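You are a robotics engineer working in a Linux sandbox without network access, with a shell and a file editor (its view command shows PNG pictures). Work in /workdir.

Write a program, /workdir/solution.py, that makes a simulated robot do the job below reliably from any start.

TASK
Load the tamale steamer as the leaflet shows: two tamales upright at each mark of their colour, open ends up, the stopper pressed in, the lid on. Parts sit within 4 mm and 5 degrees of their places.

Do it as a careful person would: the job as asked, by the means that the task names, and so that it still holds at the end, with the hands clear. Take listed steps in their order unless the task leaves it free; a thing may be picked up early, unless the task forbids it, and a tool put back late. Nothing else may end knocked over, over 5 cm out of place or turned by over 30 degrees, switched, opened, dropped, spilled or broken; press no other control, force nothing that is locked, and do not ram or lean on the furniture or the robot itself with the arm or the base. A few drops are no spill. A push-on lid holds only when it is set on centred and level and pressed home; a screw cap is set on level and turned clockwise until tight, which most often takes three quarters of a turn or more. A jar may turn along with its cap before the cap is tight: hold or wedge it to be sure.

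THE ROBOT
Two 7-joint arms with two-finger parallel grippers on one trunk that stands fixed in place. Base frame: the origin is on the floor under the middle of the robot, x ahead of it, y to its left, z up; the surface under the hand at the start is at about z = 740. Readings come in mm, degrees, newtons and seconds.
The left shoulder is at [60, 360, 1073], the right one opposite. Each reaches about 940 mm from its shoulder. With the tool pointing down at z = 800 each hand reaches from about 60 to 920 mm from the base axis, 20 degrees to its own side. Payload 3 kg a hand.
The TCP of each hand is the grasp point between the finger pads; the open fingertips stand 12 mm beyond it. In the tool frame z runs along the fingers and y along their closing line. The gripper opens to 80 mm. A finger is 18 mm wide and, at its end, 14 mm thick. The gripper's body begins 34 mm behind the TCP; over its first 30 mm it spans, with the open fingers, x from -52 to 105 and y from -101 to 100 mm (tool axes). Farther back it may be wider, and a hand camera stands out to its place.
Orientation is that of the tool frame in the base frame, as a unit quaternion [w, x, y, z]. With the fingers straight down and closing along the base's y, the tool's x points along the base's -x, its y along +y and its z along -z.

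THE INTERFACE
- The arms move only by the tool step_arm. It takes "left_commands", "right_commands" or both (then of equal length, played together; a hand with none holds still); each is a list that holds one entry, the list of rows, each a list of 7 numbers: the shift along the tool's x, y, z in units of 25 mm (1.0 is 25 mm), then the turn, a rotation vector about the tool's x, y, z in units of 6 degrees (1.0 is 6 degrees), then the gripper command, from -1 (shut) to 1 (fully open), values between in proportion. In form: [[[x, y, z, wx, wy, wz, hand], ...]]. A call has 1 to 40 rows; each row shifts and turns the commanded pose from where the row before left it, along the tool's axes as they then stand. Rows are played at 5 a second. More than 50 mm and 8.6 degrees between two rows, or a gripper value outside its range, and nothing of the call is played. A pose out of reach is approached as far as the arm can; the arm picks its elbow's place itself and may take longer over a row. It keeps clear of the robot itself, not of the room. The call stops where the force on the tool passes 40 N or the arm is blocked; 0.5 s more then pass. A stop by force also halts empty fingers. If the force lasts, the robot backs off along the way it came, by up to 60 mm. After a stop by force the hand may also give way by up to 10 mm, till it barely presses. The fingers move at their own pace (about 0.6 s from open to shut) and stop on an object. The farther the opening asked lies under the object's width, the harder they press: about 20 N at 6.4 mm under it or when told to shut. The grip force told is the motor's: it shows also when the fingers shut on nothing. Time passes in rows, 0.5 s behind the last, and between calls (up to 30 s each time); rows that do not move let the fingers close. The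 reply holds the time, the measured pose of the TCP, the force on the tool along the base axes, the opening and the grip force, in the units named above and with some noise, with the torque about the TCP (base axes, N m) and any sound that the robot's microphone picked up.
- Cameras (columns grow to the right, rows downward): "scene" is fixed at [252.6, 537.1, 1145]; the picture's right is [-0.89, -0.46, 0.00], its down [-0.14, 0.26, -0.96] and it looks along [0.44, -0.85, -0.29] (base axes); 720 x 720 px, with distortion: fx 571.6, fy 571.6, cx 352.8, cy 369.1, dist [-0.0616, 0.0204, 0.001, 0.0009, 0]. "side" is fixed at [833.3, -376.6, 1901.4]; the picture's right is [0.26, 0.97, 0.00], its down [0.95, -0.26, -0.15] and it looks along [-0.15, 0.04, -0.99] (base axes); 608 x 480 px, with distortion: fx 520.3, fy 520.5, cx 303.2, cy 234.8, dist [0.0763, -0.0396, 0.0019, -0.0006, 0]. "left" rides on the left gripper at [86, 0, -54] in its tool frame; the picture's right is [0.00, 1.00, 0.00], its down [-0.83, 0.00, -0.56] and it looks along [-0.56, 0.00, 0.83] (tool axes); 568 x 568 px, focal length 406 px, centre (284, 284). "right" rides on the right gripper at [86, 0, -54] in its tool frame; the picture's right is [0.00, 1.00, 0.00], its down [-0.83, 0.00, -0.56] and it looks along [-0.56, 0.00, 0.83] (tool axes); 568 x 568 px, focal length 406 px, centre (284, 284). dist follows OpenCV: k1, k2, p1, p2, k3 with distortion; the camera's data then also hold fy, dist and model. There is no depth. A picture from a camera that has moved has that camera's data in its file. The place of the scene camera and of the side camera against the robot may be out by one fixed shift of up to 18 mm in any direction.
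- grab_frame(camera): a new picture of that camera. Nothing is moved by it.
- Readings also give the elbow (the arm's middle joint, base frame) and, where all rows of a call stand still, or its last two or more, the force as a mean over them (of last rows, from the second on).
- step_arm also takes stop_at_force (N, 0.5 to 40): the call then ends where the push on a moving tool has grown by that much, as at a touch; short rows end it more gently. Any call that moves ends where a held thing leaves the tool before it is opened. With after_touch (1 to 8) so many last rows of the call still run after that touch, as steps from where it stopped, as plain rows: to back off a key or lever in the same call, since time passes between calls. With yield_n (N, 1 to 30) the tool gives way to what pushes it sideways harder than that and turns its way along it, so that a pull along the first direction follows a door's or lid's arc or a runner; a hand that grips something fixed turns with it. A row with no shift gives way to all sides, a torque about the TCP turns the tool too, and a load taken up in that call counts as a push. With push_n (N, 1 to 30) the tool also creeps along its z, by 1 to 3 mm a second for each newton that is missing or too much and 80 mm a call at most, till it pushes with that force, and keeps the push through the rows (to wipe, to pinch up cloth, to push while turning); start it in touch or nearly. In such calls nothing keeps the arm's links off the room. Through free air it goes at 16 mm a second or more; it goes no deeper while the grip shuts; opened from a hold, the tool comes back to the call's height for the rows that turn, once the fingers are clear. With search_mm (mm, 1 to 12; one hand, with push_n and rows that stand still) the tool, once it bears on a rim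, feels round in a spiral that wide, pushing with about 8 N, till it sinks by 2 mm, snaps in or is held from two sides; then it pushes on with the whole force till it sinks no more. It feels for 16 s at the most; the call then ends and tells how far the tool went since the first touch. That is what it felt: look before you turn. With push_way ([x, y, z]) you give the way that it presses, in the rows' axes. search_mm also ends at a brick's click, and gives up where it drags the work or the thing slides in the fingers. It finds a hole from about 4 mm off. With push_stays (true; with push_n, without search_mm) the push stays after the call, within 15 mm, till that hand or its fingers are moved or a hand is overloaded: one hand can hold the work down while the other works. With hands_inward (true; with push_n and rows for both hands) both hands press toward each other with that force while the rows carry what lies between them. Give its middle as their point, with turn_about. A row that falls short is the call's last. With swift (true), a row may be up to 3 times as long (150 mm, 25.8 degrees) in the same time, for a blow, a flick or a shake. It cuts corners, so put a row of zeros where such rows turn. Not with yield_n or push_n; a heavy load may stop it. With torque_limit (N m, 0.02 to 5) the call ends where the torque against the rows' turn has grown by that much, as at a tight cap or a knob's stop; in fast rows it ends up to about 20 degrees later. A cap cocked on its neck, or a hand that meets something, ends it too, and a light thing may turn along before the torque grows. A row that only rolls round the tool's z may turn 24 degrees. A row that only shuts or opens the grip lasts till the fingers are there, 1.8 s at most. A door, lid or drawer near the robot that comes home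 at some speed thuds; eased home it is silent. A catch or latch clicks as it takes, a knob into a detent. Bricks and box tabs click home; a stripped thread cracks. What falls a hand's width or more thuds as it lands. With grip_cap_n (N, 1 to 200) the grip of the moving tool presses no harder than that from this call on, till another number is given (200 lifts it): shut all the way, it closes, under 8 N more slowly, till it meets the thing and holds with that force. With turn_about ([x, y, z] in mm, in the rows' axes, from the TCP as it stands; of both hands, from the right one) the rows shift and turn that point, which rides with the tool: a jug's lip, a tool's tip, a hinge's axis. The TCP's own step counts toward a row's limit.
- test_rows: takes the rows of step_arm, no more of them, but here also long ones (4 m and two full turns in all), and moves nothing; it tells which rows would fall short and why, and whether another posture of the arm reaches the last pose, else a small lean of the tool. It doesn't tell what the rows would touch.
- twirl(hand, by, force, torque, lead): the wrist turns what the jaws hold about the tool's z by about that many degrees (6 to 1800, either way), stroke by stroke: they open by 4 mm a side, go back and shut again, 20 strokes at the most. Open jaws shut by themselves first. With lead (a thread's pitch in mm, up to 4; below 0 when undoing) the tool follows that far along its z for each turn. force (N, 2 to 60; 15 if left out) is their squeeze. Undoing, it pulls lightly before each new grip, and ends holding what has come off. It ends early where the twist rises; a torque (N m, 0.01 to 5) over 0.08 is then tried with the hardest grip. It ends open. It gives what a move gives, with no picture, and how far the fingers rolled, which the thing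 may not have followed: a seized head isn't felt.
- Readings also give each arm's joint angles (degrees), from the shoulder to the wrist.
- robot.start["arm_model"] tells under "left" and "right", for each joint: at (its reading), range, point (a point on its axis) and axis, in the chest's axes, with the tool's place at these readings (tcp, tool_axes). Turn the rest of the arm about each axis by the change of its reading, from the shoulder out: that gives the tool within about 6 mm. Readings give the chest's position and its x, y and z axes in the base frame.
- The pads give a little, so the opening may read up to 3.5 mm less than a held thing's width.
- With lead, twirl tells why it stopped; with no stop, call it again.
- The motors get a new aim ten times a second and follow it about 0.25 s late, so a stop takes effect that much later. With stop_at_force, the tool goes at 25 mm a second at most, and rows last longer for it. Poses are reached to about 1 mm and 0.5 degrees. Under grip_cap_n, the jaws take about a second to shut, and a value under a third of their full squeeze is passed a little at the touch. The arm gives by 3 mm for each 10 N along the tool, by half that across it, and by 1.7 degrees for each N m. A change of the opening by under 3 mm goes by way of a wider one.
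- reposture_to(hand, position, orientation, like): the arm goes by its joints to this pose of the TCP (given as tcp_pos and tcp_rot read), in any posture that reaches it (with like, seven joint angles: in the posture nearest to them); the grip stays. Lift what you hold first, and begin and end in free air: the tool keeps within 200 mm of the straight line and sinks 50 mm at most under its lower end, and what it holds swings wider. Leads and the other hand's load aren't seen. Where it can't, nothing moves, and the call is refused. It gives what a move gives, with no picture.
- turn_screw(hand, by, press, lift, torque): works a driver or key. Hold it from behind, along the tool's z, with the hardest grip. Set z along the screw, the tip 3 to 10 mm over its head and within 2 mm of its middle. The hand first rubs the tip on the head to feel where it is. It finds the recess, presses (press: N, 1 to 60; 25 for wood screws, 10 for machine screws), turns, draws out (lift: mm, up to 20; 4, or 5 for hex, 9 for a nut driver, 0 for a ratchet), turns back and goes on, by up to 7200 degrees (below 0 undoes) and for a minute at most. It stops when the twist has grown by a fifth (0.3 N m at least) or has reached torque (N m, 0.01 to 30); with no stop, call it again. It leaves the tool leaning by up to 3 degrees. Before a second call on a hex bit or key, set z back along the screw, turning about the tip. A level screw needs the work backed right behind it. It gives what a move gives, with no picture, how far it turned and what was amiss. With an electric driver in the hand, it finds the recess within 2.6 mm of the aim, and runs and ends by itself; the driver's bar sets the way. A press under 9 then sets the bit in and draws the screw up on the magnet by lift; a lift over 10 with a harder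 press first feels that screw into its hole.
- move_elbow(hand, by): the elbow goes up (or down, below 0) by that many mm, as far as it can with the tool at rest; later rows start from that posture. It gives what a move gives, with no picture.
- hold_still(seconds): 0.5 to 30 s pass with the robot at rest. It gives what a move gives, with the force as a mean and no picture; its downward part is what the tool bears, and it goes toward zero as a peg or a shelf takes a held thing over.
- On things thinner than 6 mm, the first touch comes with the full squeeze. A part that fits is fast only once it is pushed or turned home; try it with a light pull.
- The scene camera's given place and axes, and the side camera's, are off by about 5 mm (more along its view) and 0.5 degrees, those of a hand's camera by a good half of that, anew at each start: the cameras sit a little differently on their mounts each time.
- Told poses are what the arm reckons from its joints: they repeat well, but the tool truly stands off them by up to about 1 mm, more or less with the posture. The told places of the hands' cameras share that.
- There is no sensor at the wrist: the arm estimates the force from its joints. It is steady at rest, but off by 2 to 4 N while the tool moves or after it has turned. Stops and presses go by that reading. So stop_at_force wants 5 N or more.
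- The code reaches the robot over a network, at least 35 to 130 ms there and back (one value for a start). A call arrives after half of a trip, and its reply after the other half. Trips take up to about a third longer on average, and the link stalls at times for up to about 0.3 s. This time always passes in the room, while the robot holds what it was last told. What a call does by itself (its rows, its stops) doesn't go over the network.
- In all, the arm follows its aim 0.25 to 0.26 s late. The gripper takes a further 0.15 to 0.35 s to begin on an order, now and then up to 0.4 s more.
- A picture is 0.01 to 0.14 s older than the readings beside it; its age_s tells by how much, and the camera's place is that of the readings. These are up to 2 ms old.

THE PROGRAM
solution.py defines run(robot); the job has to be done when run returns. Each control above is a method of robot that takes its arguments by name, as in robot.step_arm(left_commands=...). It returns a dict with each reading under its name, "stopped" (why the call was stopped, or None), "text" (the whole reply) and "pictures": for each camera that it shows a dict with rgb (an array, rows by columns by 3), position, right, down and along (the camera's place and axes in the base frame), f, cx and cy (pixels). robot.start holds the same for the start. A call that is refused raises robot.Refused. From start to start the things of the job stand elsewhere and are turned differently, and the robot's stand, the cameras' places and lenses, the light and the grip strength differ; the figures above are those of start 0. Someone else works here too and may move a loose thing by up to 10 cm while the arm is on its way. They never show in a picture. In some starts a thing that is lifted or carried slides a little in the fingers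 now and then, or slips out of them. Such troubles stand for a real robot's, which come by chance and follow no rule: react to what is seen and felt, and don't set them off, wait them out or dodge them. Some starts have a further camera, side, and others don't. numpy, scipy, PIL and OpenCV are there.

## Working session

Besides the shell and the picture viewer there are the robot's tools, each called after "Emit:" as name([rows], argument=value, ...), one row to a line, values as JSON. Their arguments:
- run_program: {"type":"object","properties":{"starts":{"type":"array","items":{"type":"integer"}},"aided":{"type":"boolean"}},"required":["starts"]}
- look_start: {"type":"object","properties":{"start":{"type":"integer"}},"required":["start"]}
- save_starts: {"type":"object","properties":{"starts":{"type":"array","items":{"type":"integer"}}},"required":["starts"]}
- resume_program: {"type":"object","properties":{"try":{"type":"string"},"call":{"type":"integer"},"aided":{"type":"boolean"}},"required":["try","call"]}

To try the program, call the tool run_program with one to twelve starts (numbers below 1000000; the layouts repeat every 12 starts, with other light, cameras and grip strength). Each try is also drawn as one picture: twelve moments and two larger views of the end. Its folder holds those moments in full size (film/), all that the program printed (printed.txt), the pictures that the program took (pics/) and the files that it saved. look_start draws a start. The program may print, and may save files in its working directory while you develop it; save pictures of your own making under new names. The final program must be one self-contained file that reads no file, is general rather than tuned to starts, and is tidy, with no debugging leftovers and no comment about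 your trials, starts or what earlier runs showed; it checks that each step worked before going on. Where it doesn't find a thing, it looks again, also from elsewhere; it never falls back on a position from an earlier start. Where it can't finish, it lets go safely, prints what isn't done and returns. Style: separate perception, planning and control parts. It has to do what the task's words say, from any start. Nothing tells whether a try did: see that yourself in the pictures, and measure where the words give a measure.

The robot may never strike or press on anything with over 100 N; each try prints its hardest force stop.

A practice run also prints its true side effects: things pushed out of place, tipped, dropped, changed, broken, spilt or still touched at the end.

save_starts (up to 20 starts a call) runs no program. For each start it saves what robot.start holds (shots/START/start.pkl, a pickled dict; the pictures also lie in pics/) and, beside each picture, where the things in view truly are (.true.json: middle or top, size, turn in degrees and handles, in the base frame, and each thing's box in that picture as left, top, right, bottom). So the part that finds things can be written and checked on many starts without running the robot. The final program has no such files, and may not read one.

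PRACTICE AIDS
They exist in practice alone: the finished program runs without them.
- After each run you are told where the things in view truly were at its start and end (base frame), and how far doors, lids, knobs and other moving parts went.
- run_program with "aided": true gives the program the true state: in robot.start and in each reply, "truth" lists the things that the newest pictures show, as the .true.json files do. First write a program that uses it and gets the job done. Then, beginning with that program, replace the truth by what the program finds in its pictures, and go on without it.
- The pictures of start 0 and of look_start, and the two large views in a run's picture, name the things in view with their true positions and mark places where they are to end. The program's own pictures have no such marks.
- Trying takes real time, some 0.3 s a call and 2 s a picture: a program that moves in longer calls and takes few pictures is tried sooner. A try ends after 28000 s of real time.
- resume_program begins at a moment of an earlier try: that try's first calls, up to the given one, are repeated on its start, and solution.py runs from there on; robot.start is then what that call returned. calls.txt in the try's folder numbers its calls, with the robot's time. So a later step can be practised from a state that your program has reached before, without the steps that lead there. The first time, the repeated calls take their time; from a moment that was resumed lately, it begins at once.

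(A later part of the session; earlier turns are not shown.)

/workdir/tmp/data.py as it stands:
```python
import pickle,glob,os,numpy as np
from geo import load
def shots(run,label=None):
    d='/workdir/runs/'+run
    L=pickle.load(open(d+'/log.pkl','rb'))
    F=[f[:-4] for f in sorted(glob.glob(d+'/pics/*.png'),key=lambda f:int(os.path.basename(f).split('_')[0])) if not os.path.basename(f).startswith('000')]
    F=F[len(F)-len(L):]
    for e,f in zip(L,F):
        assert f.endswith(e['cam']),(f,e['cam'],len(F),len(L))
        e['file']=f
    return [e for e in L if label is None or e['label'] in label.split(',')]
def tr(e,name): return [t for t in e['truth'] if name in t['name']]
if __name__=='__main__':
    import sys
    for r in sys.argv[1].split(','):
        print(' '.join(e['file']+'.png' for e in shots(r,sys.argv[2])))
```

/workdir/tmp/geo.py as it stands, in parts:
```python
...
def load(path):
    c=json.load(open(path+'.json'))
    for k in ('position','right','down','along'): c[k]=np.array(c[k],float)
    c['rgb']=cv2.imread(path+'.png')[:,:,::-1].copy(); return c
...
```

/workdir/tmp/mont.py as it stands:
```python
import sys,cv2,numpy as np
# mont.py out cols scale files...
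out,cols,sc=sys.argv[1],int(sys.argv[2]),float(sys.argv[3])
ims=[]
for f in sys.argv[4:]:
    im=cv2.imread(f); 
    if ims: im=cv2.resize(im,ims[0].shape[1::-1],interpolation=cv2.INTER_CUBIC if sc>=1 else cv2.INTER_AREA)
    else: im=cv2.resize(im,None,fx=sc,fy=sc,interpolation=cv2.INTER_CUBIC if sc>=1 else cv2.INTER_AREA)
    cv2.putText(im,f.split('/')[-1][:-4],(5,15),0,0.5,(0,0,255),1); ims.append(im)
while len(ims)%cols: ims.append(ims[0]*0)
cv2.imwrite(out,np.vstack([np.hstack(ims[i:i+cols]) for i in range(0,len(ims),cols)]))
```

View /workdir/tmp/m.png

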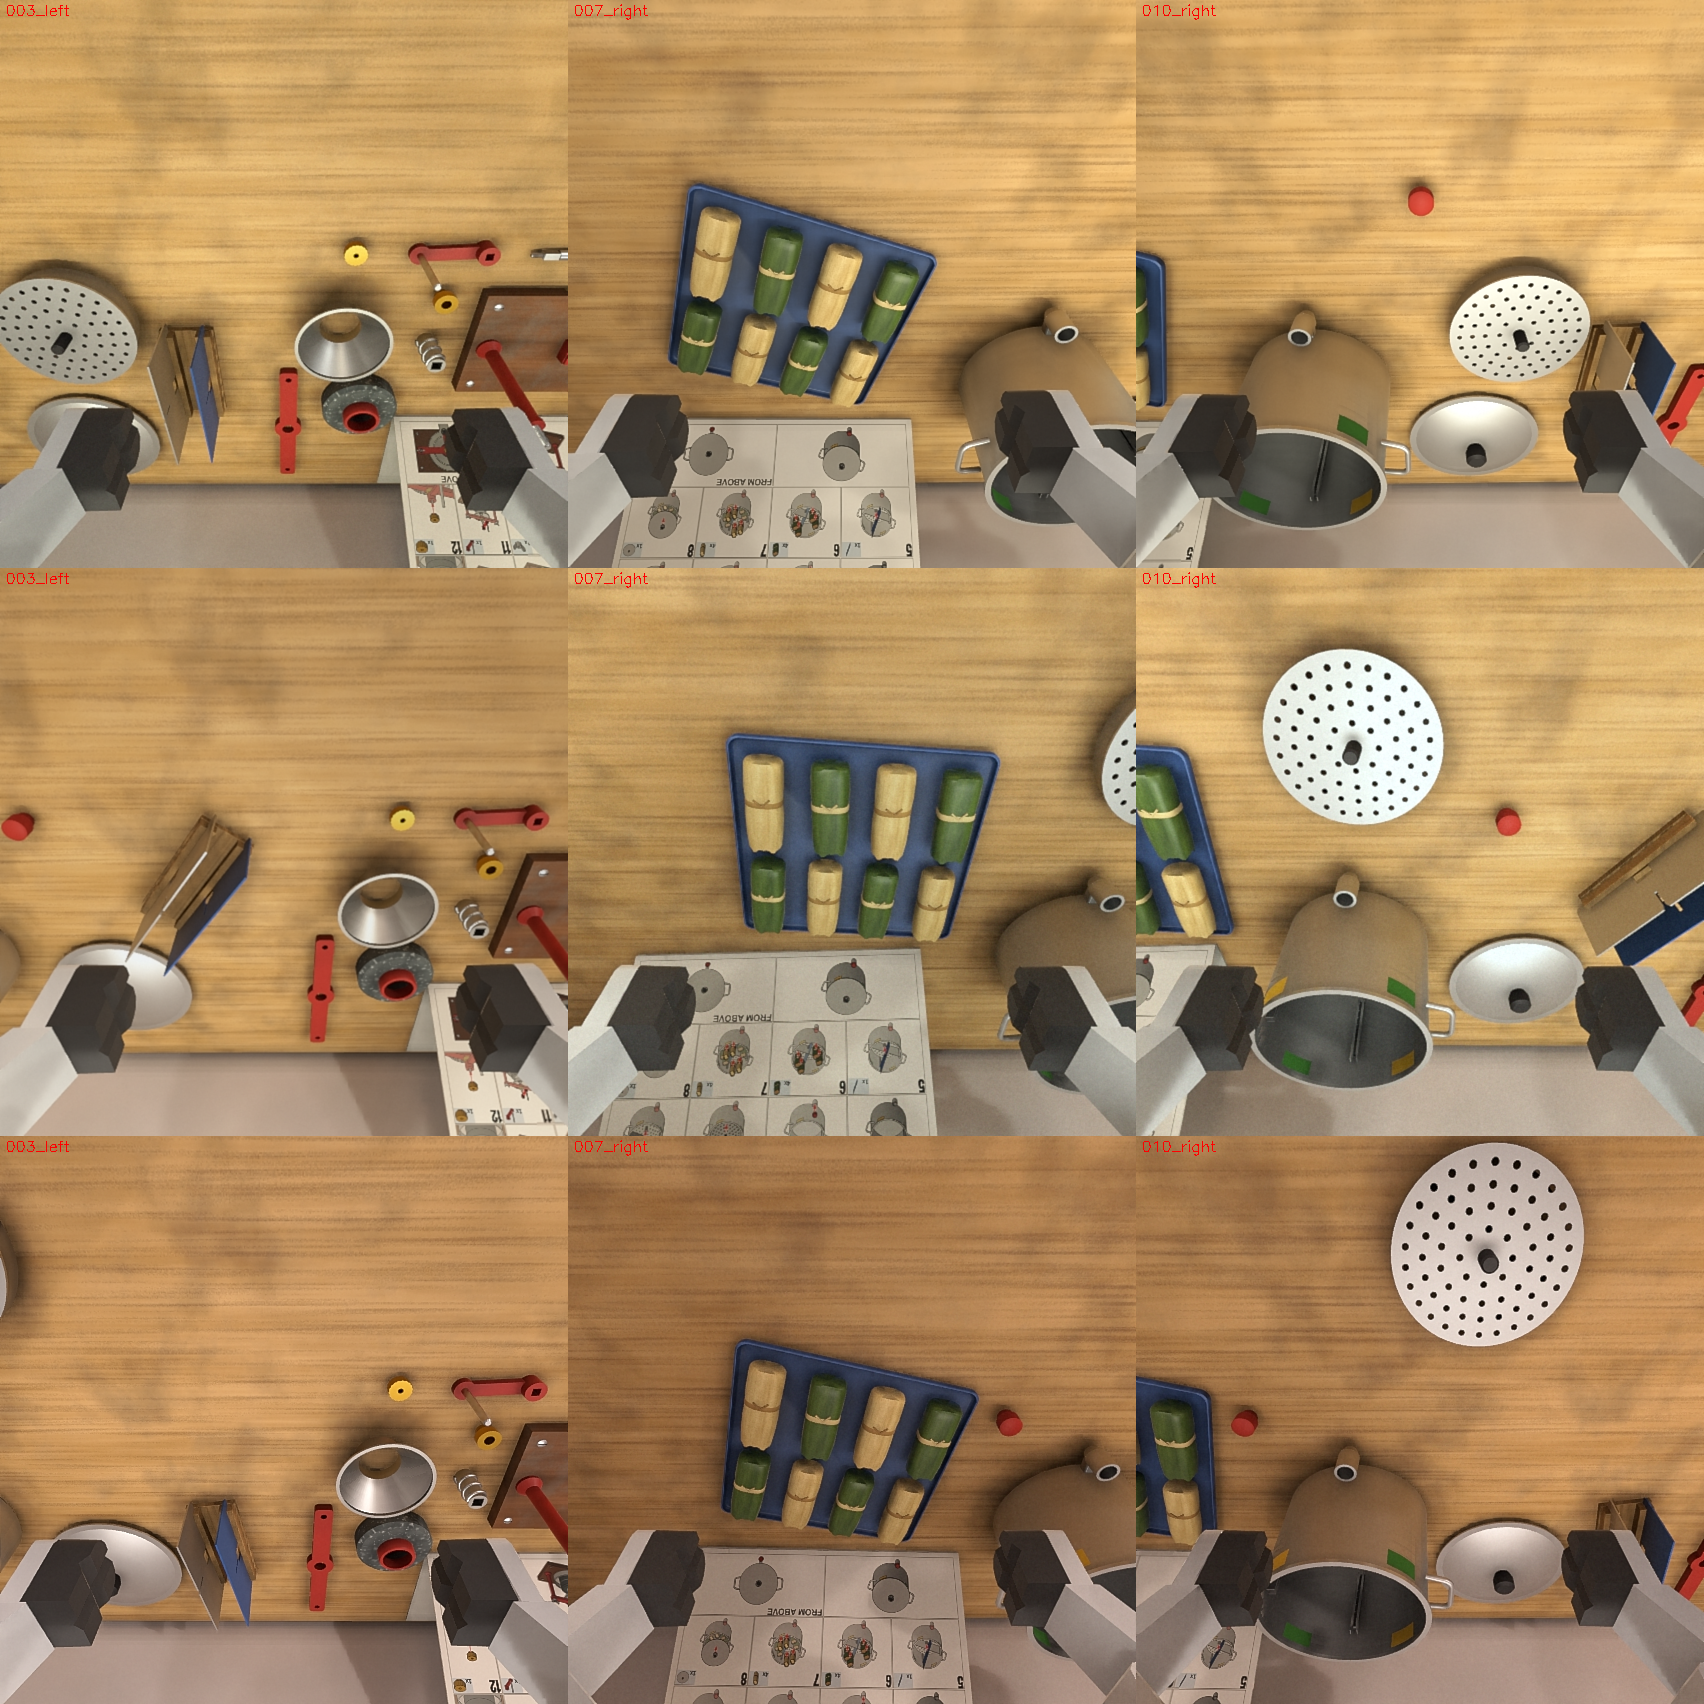

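View /workdir/tmp/m2.png

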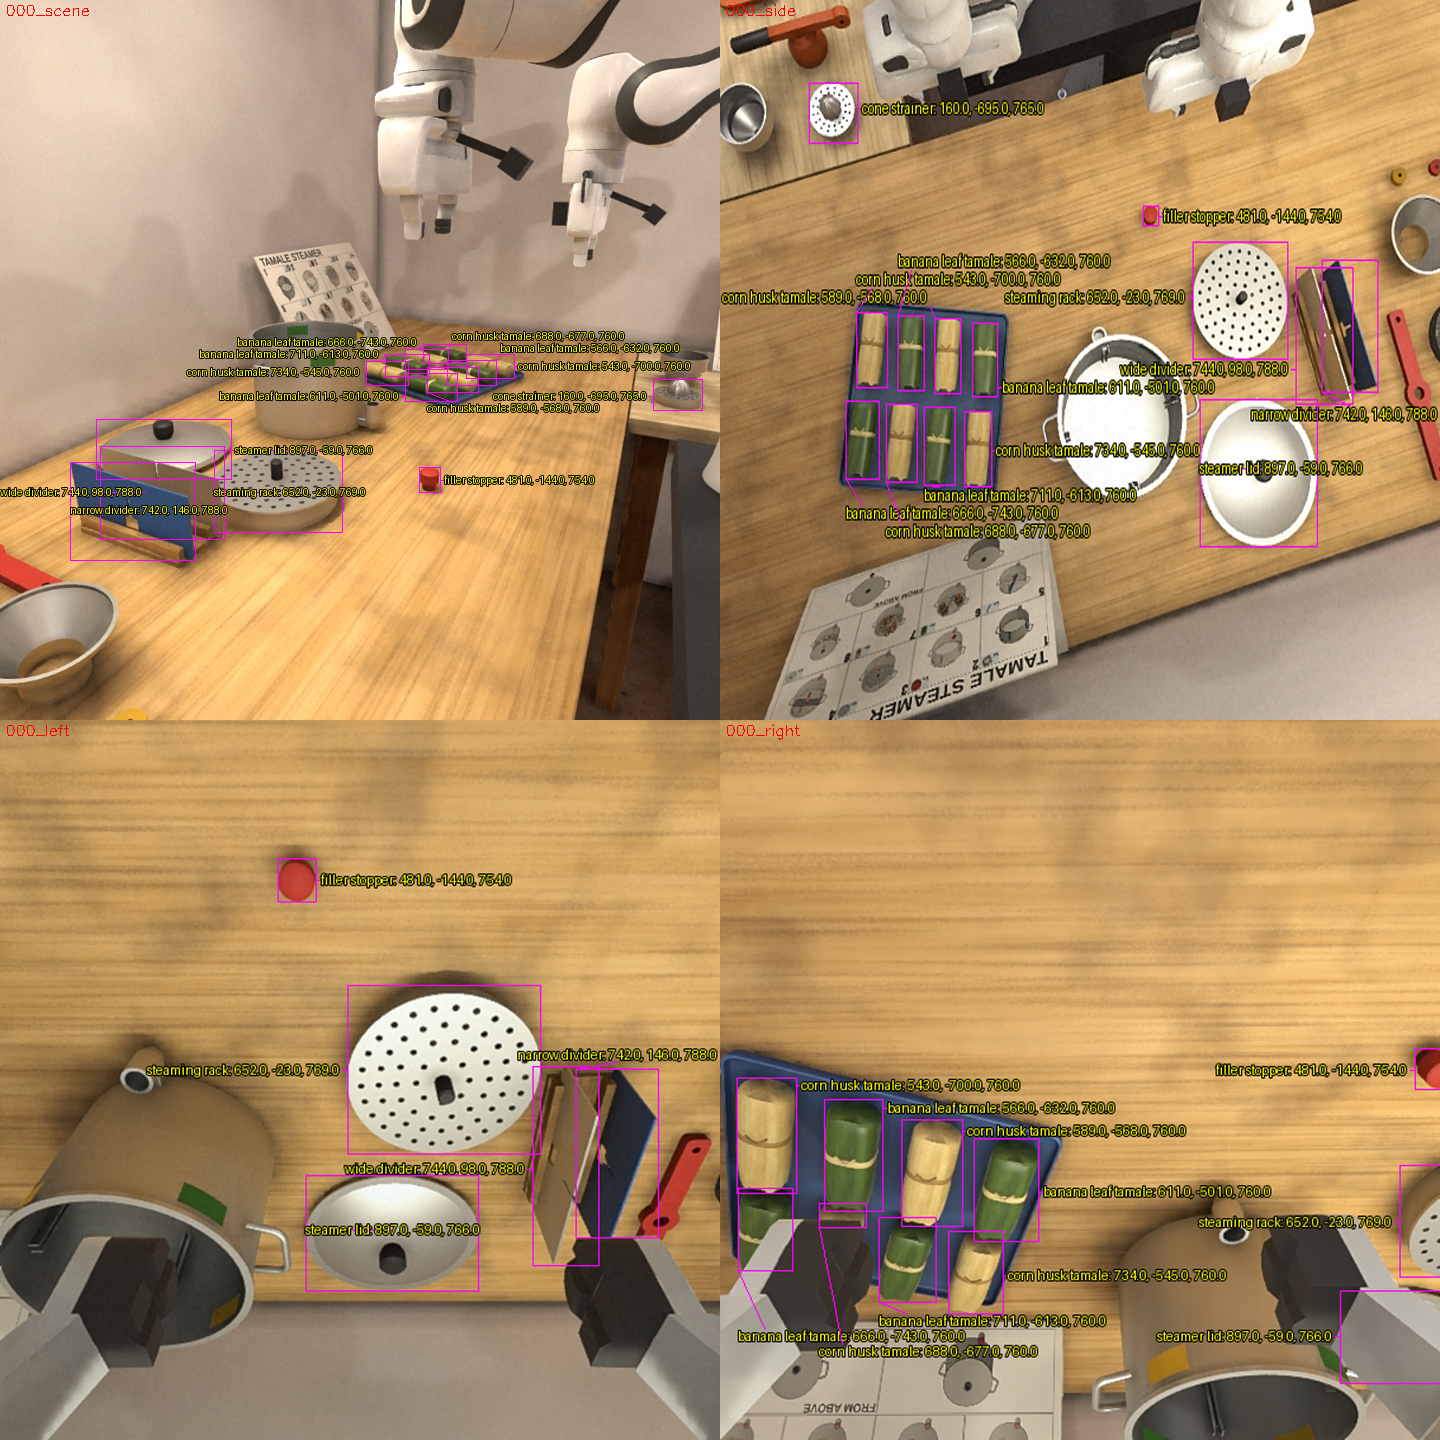

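```bash
cd /workdir/tmp && python3 - <<'EOF'
from data import *
for r in ('007_start0',):
    print([(e['label'],e['file'].split('/')[-1]) for e in shots(r)])
EOF
python3 mont.py m.png 4 .8 $(python3 data.py 008_start21 potrough,cal,stopper_hover,stopper_pre,stopper_own,stopper_done,rack_hover,rack_own,rack_insp,pot_rack)
```

```text
[('survey', '003_left'), ('survey', '007_right'), ('survey', '010_right'), ('potrough', '014_right'), ('cal', '017_right'), ('cal', '021_right'), ('cal', '024_right'), ('cal', '028_right'), ('stopper_hover', '034_right'), ('stopper_pre', '038_right'), ('stopper_own', '045_right'), ('stopper_done', '055_right'), ('stopper_done', '059_right'), ('rack_hover', '064_right'), ('rack_own', '070_right'), ('rack_own', '075_right'), ('rack_insp', '079_left'), ('rack_own', '084_right'), ('pot_rack', '091_right'), ('rack_done', '094_right'), ('wide_rack', '102_left'), ('wide_rack', '105_left'), ('wide_pre', '109_left'), ('wide_hand', '118_right'), ('wide_own', '129_right'), ('wide_insp', '132_left'), ('wide_own', '139_right'), ('pot_wide', '146_right'), ('wide_done', '148_right'), ('narrow_rack', '156_left'), ('narrow_rack', '159_left'), ('narrow_pre', '162_left'), ('narrow_hand', '171_right'), ('narrow_own', '182_right'), ('narrow_insp', '185_left'), ('narrow_own', '191_right'), ('pot_narrow', '198_right'), ('narrow_done', '200_right'), ('tam_tray', '204_right'), ('tam_lying', '215_right'), ('tam_stand', '225_right'), ('tam_stand', '228_right'), ('tam_own', '233_right'), ('tam_own', '238_right'), ('tam_insp', '241_left'), ('tam_own', '247_right'), ('pot_tam', '257_right'), ('tam_done', '260_right'), ('tam_tray', '266_right'), ('tam_lying', '276_right'), ('tam_stand', '285_right'), ('tam_stand', '289_right'), ('tam_own', '293_right'), ('tam_own', '298_right'),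 ('pot_tam', '310_right'), ('tam_done', '313_right'), ('tam_tray', '320_right'), ('tam_lying', '329_right'), ('tam_stand', '339_right'), ('tam_stand', '342_right'), ('tam_own', '349_right'), ('tam_own', '355_right'), ('pot_tam', '366_right'), ('tam_done', '369_right'), ('tam_tray', '374_right'), ('tam_lying', '384_right'), ('tam_stand', '393_right'), ('tam_stand', '396_right'), ('tam_own', '401_right'), ('tam_own', '407_right'), ('pot_tam', '418_right'), ('tam_done', '422_right'), ('tam_tray', '428_right'), ('tam_lying', '437_right'), ('tam_stand', '447_right'), ('tam_stand', '450_right'), ('tam_own', '457_right'), ('tam_own', '461_right'), ('tam_insp', '465_left'), ('tam_own', '471_right'), ('pot_tam', '481_right'), ('tam_done', '484_right'), ('tam_tray', '490_right'), ('tam_lying', '499_right'), ('tam_stand', '509_right'), ('tam_stand', '512_right'), ('tam_own', '516_right'), ('tam_own', '521_right'), ('pot_tam', '532_right'), ('tam_done', '536_right'), ('tam_tray', '542_right'), ('tam_lying', '551_right'), ('lost', '558_side'), ('lost', '559_scene'), ('lost', '563_left'), ('lost', '569_right'), ('tam_tray', '575_right'), ('lost', '581_side'), ('lost', '582_scene'), ('lost', '586_left'), ('lost', '591_right'), ('lid_far', '598_left'), ('lid_far', '605_left'), ('lid_hover', '619_right'), ('lid_own', '627_right'), ('lid_own', '631_right'), ('lid_insp', '634_left'), ('lid_own', '639_right'), ('lid_done', '645_right')]
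```

View /workdir/tmp/m.png

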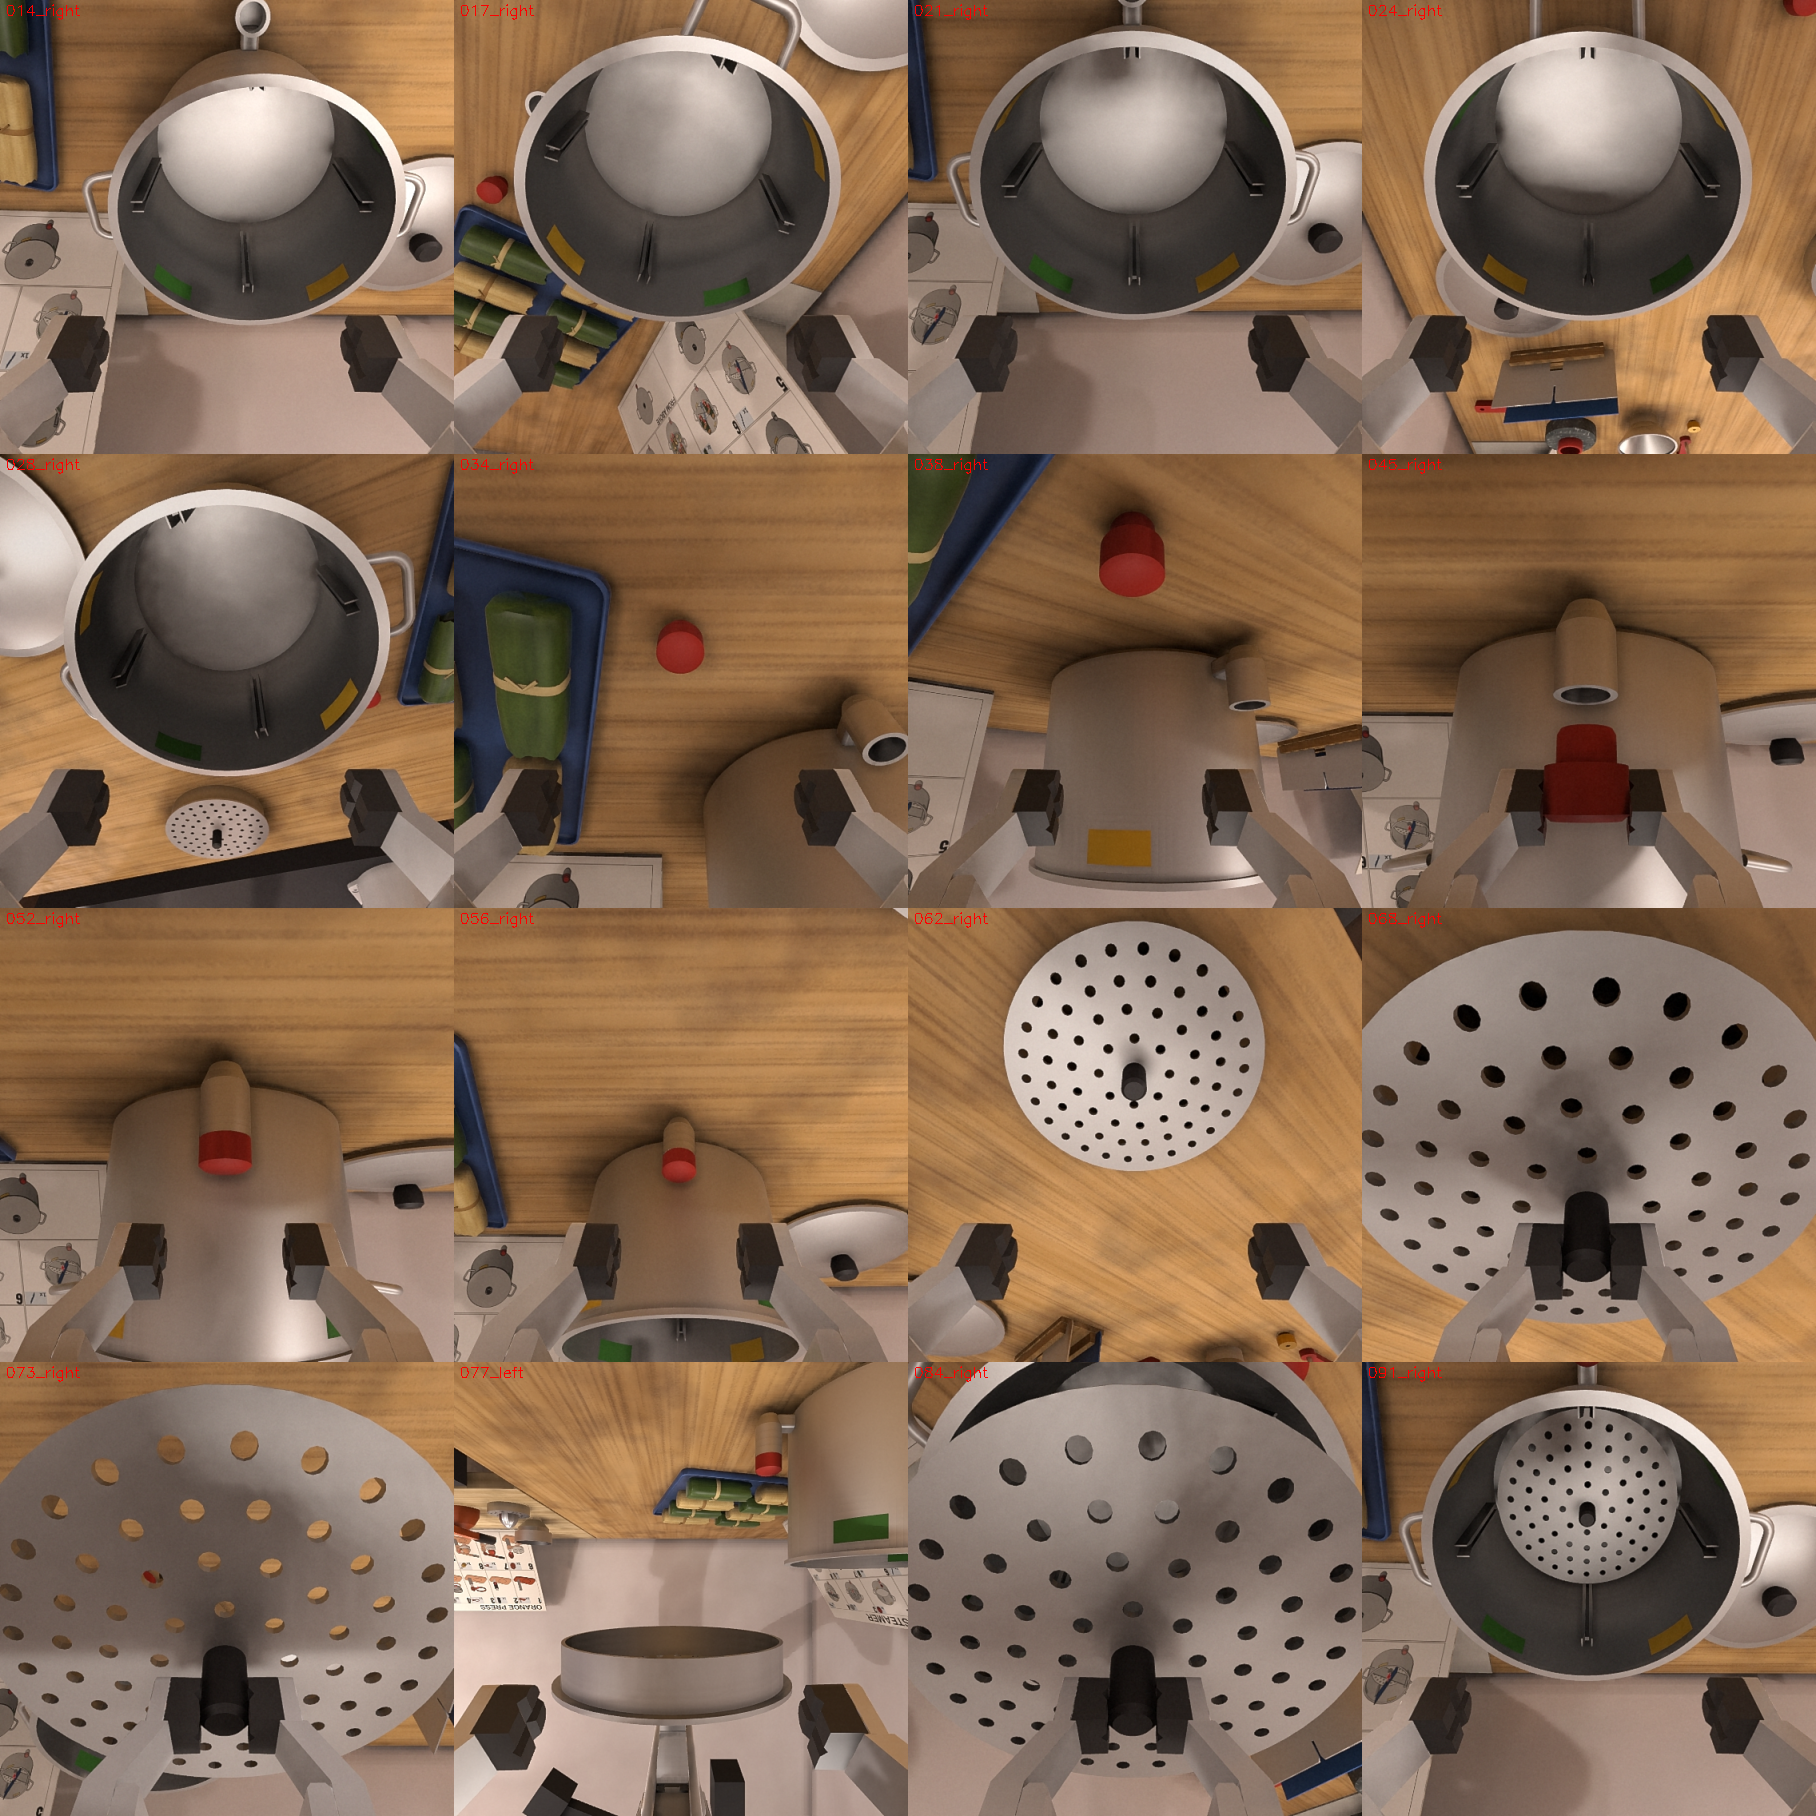

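```bash
cd /workdir/tmp && python3 mont.py m.png 4 .8 $(python3 data.py 008_start21 wide_rack,wide_pre,wide_hand,wide_own,wide_insp,pot_wide,narrow_rack,narrow_pre,narrow_hand,narrow_own,narrow_insp,pot_narrow); P=../runs/007_start0/pics;  python3 mont.py m2.png 4 .8 $P/{428,437,447,450,457,461}_right.png $P/465_left.png $P/{471,481,484,215,228,233,247,532,536}_right.png
```

```text
(no output)
```

View /workdir/tmp/m.png

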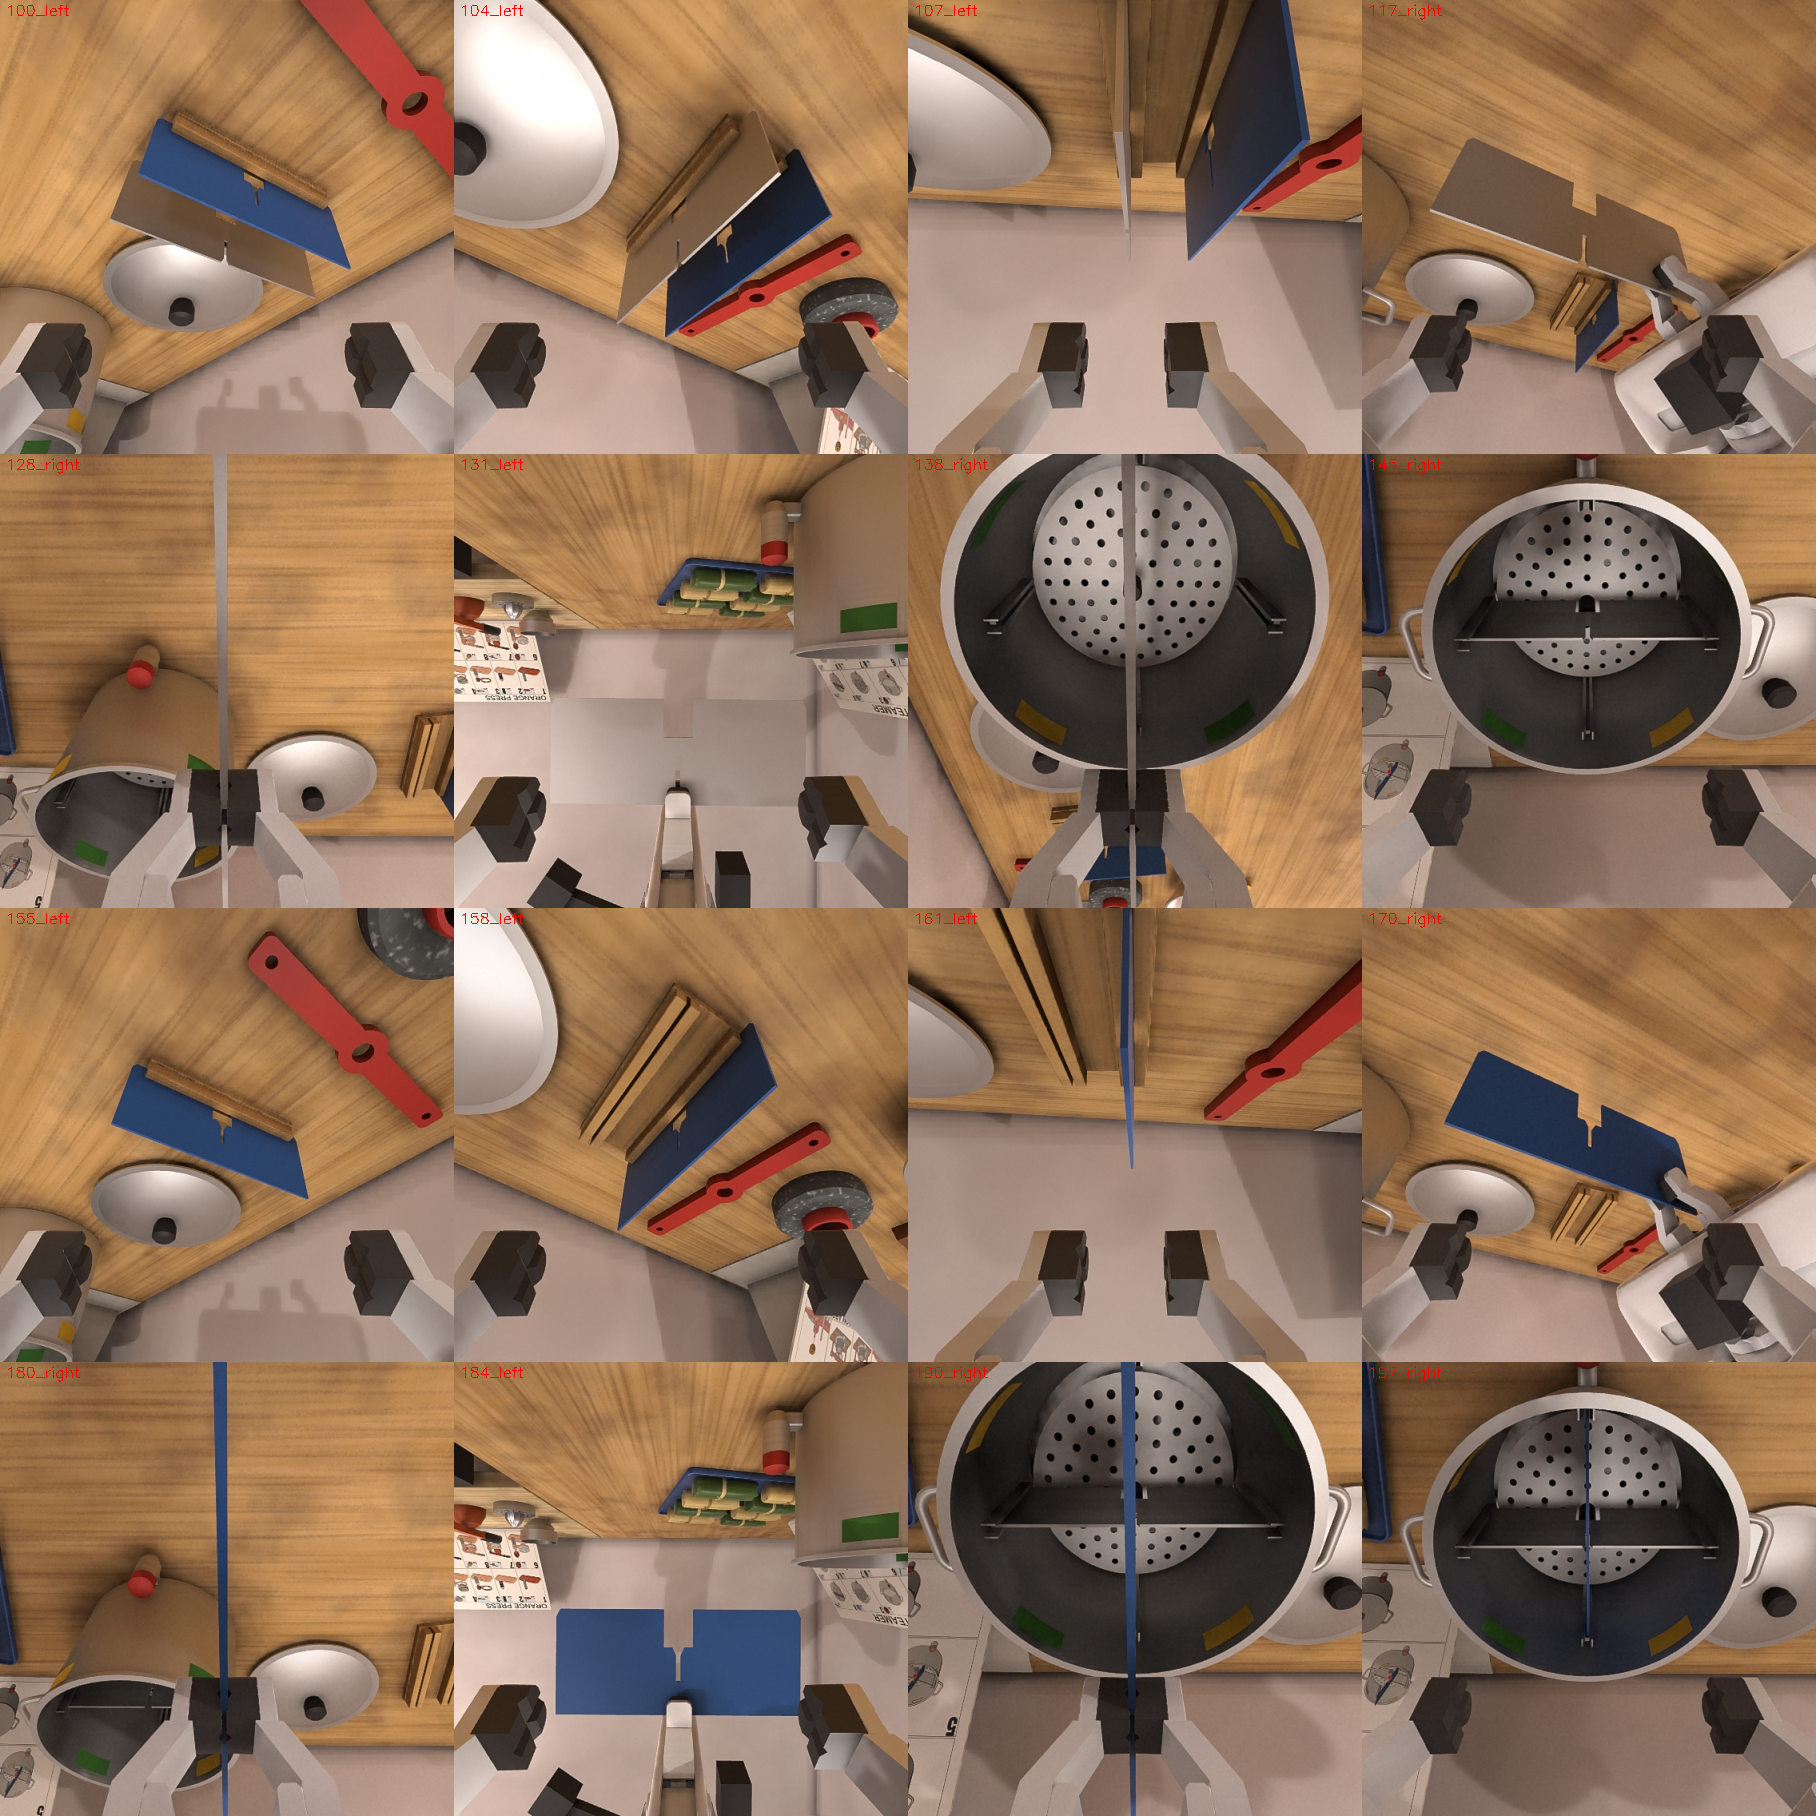

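View /workdir/tmp/m2.png

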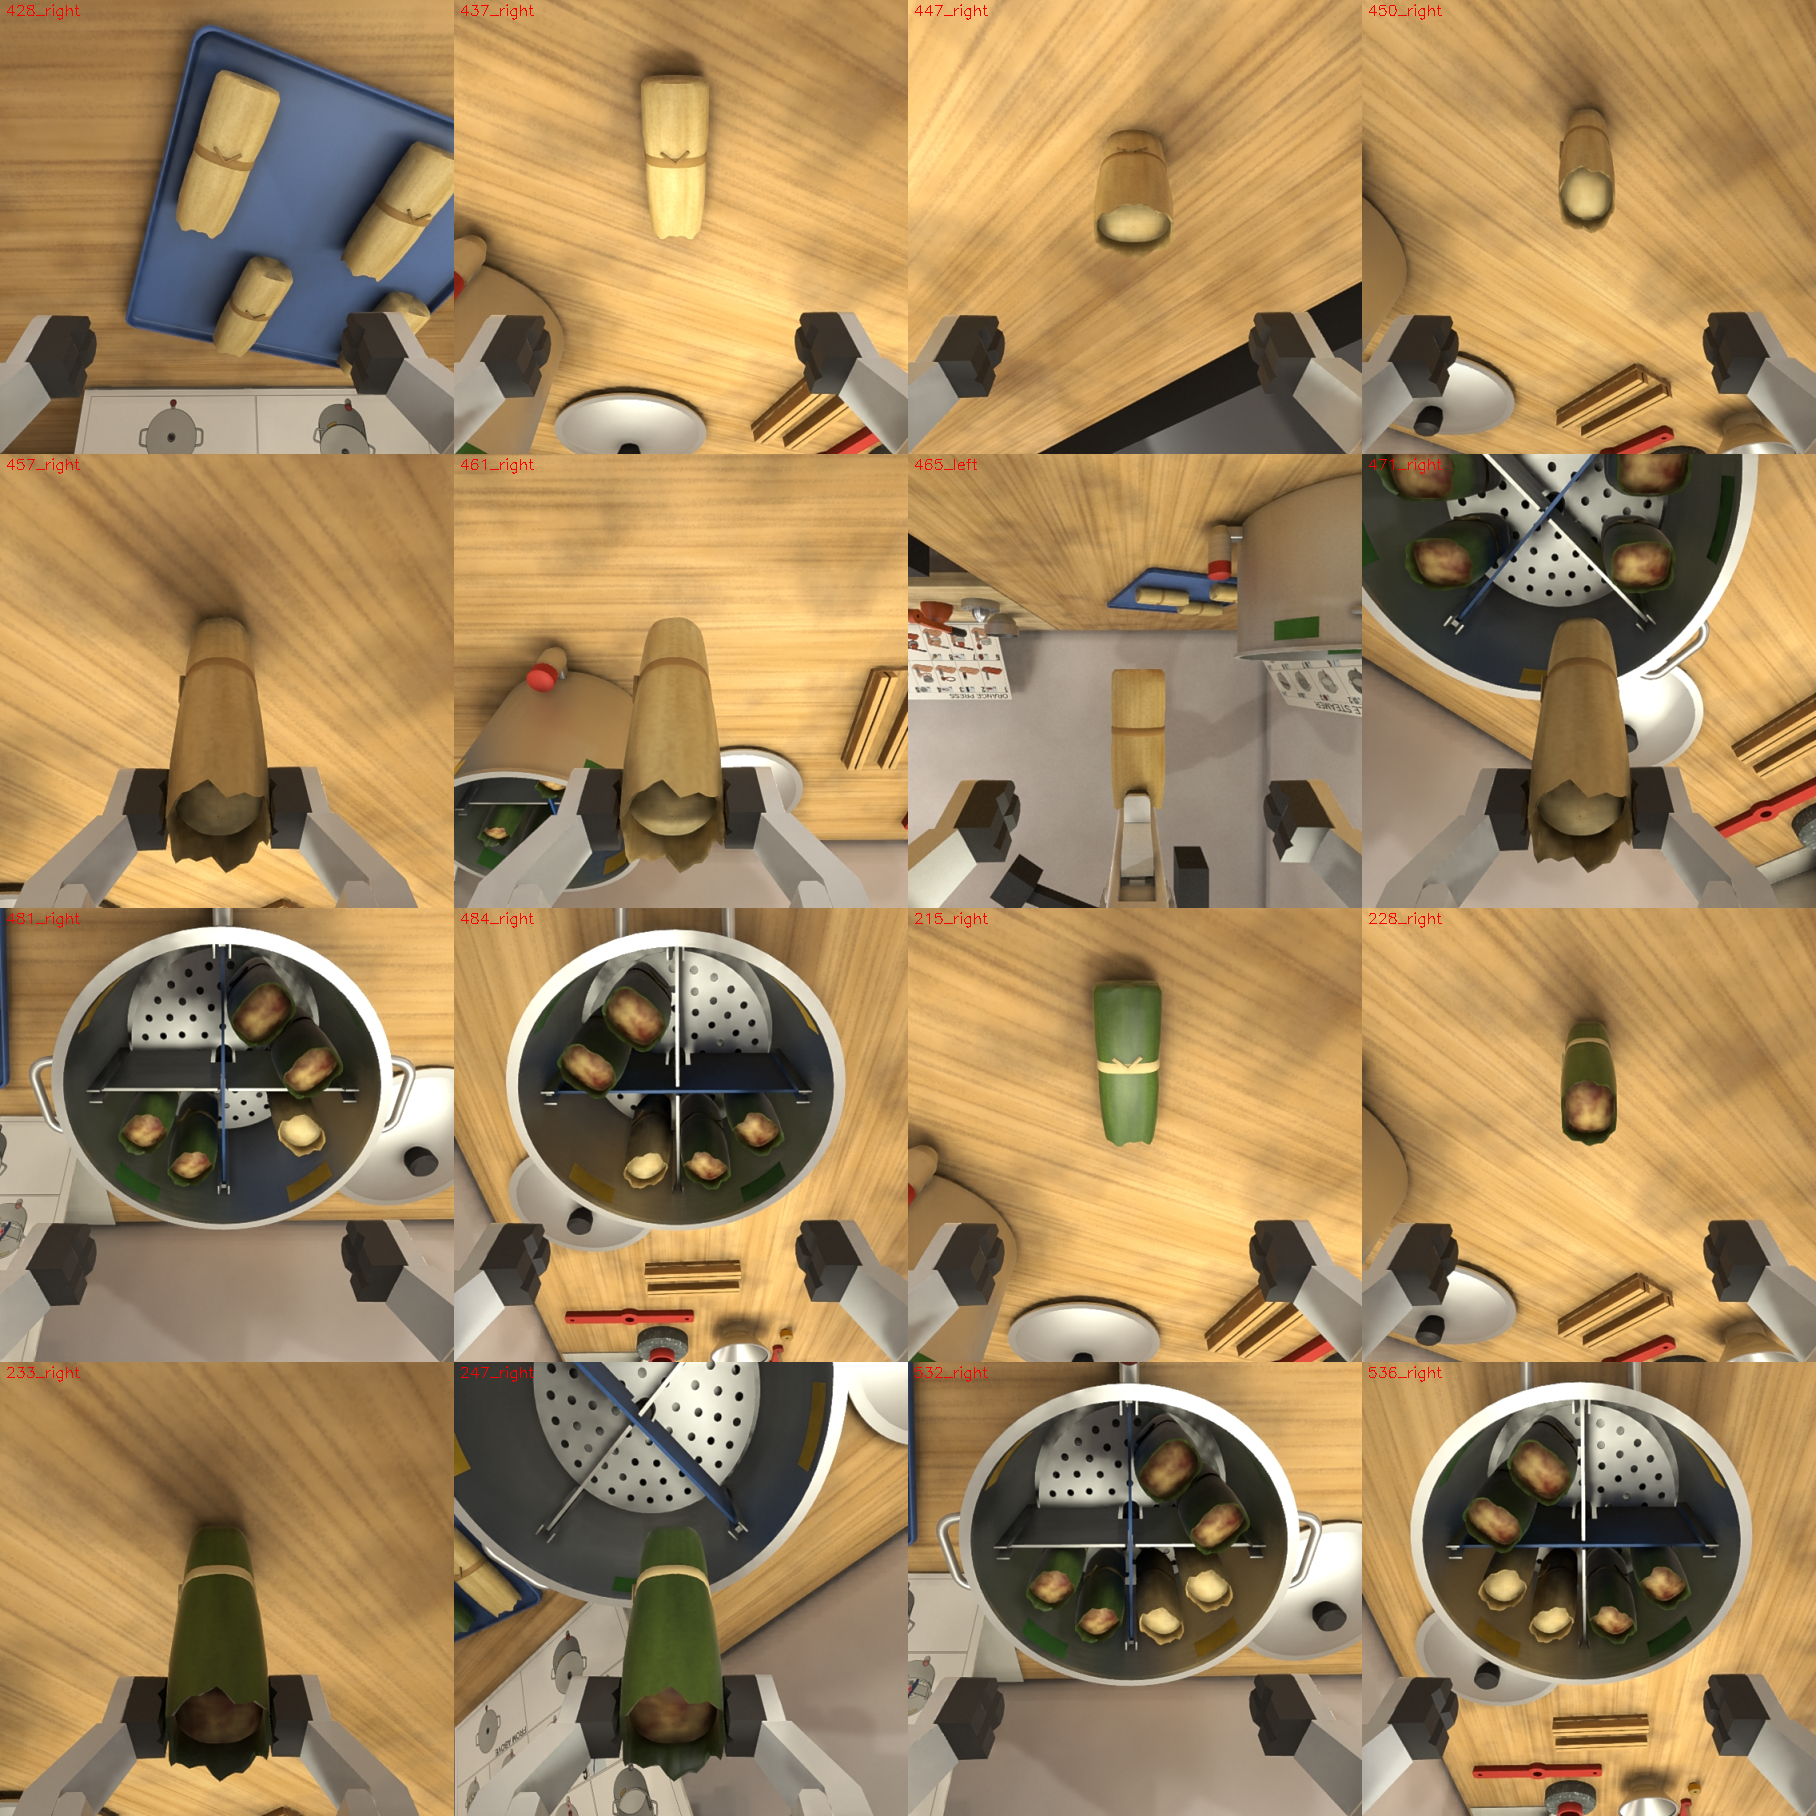

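```bash
cd /workdir/tmp && cat > a.py <<'EOF'
from geo import *
P='../runs/007_start0/pics/'
F=[P+'437_right',P+'450_right',P+'569_right','../runs/008_start21/pics/117_right','../runs/008_start14/pics/010_right']
rows=[[],[],[]]
for f in F:
    c=load(f); L=np.log(cv2.GaussianBlur(c['rgb'].astype(np.float32),(0,0),1.2)+6)
    a=L[...,0]-L[...,1]; b=L[...,2]-L[...,1]
    w=(a>.1)&(a<.5)&(b<-.3); print(np.median(a[w]),np.median(b[w]),a[w].std(),b[w].std(),np.corrcoef([a[w],b[w],L[...,1][w]]).round(2).tolist())
    a-=np.median(a[w]); b-=np.median(b[w])
    rows[0].append(c['rgb'][...,::-1])
    for r,x in ((1,a*900),(2,b*600)): rows[r].append(np.repeat(np.clip(128+x,0,255).astype(np.uint8)[...,None],3,2))
cv2.imwrite('m.png',cv2.resize(np.vstack([np.hstack(r) for r in rows]),None,fx=.65,fy=.65,interpolation=cv2.INTER_AREA))
EOF
python3 a.py
```

```text
0.23742485 -0.48254395 0.032426372 0.039745033 [[1.0, -0.53, -0.68], [-0.53, 1.0, 0.16], [-0.68, 0.16, 1.0]]
0.23884487 -0.48748064 0.027083104 0.04325897 [[1.0, -0.77, -0.65], [-0.77, 1.0, 0.34], [-0.65, 0.34, 1.0]]
0.23645496 -0.48027515 0.062329177 0.06202192 [[1.0, -0.29, -0.75], [-0.29, 1.0, -0.17], [-0.75, -0.17, 1.0]]
0.31337404 -0.44833565 0.021048415 0.039490633 [[1.0, -0.58, -0.51], [-0.58, 1.0, -0.19], [-0.51, -0.19, 1.0]]
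0.2001419 -0.4284432 0.023264876 0.04705278 [[1.0, -0.54, -0.55], [-0.54, 1.0, 0.08], [-0.55, 0.08, 1.0]]
```

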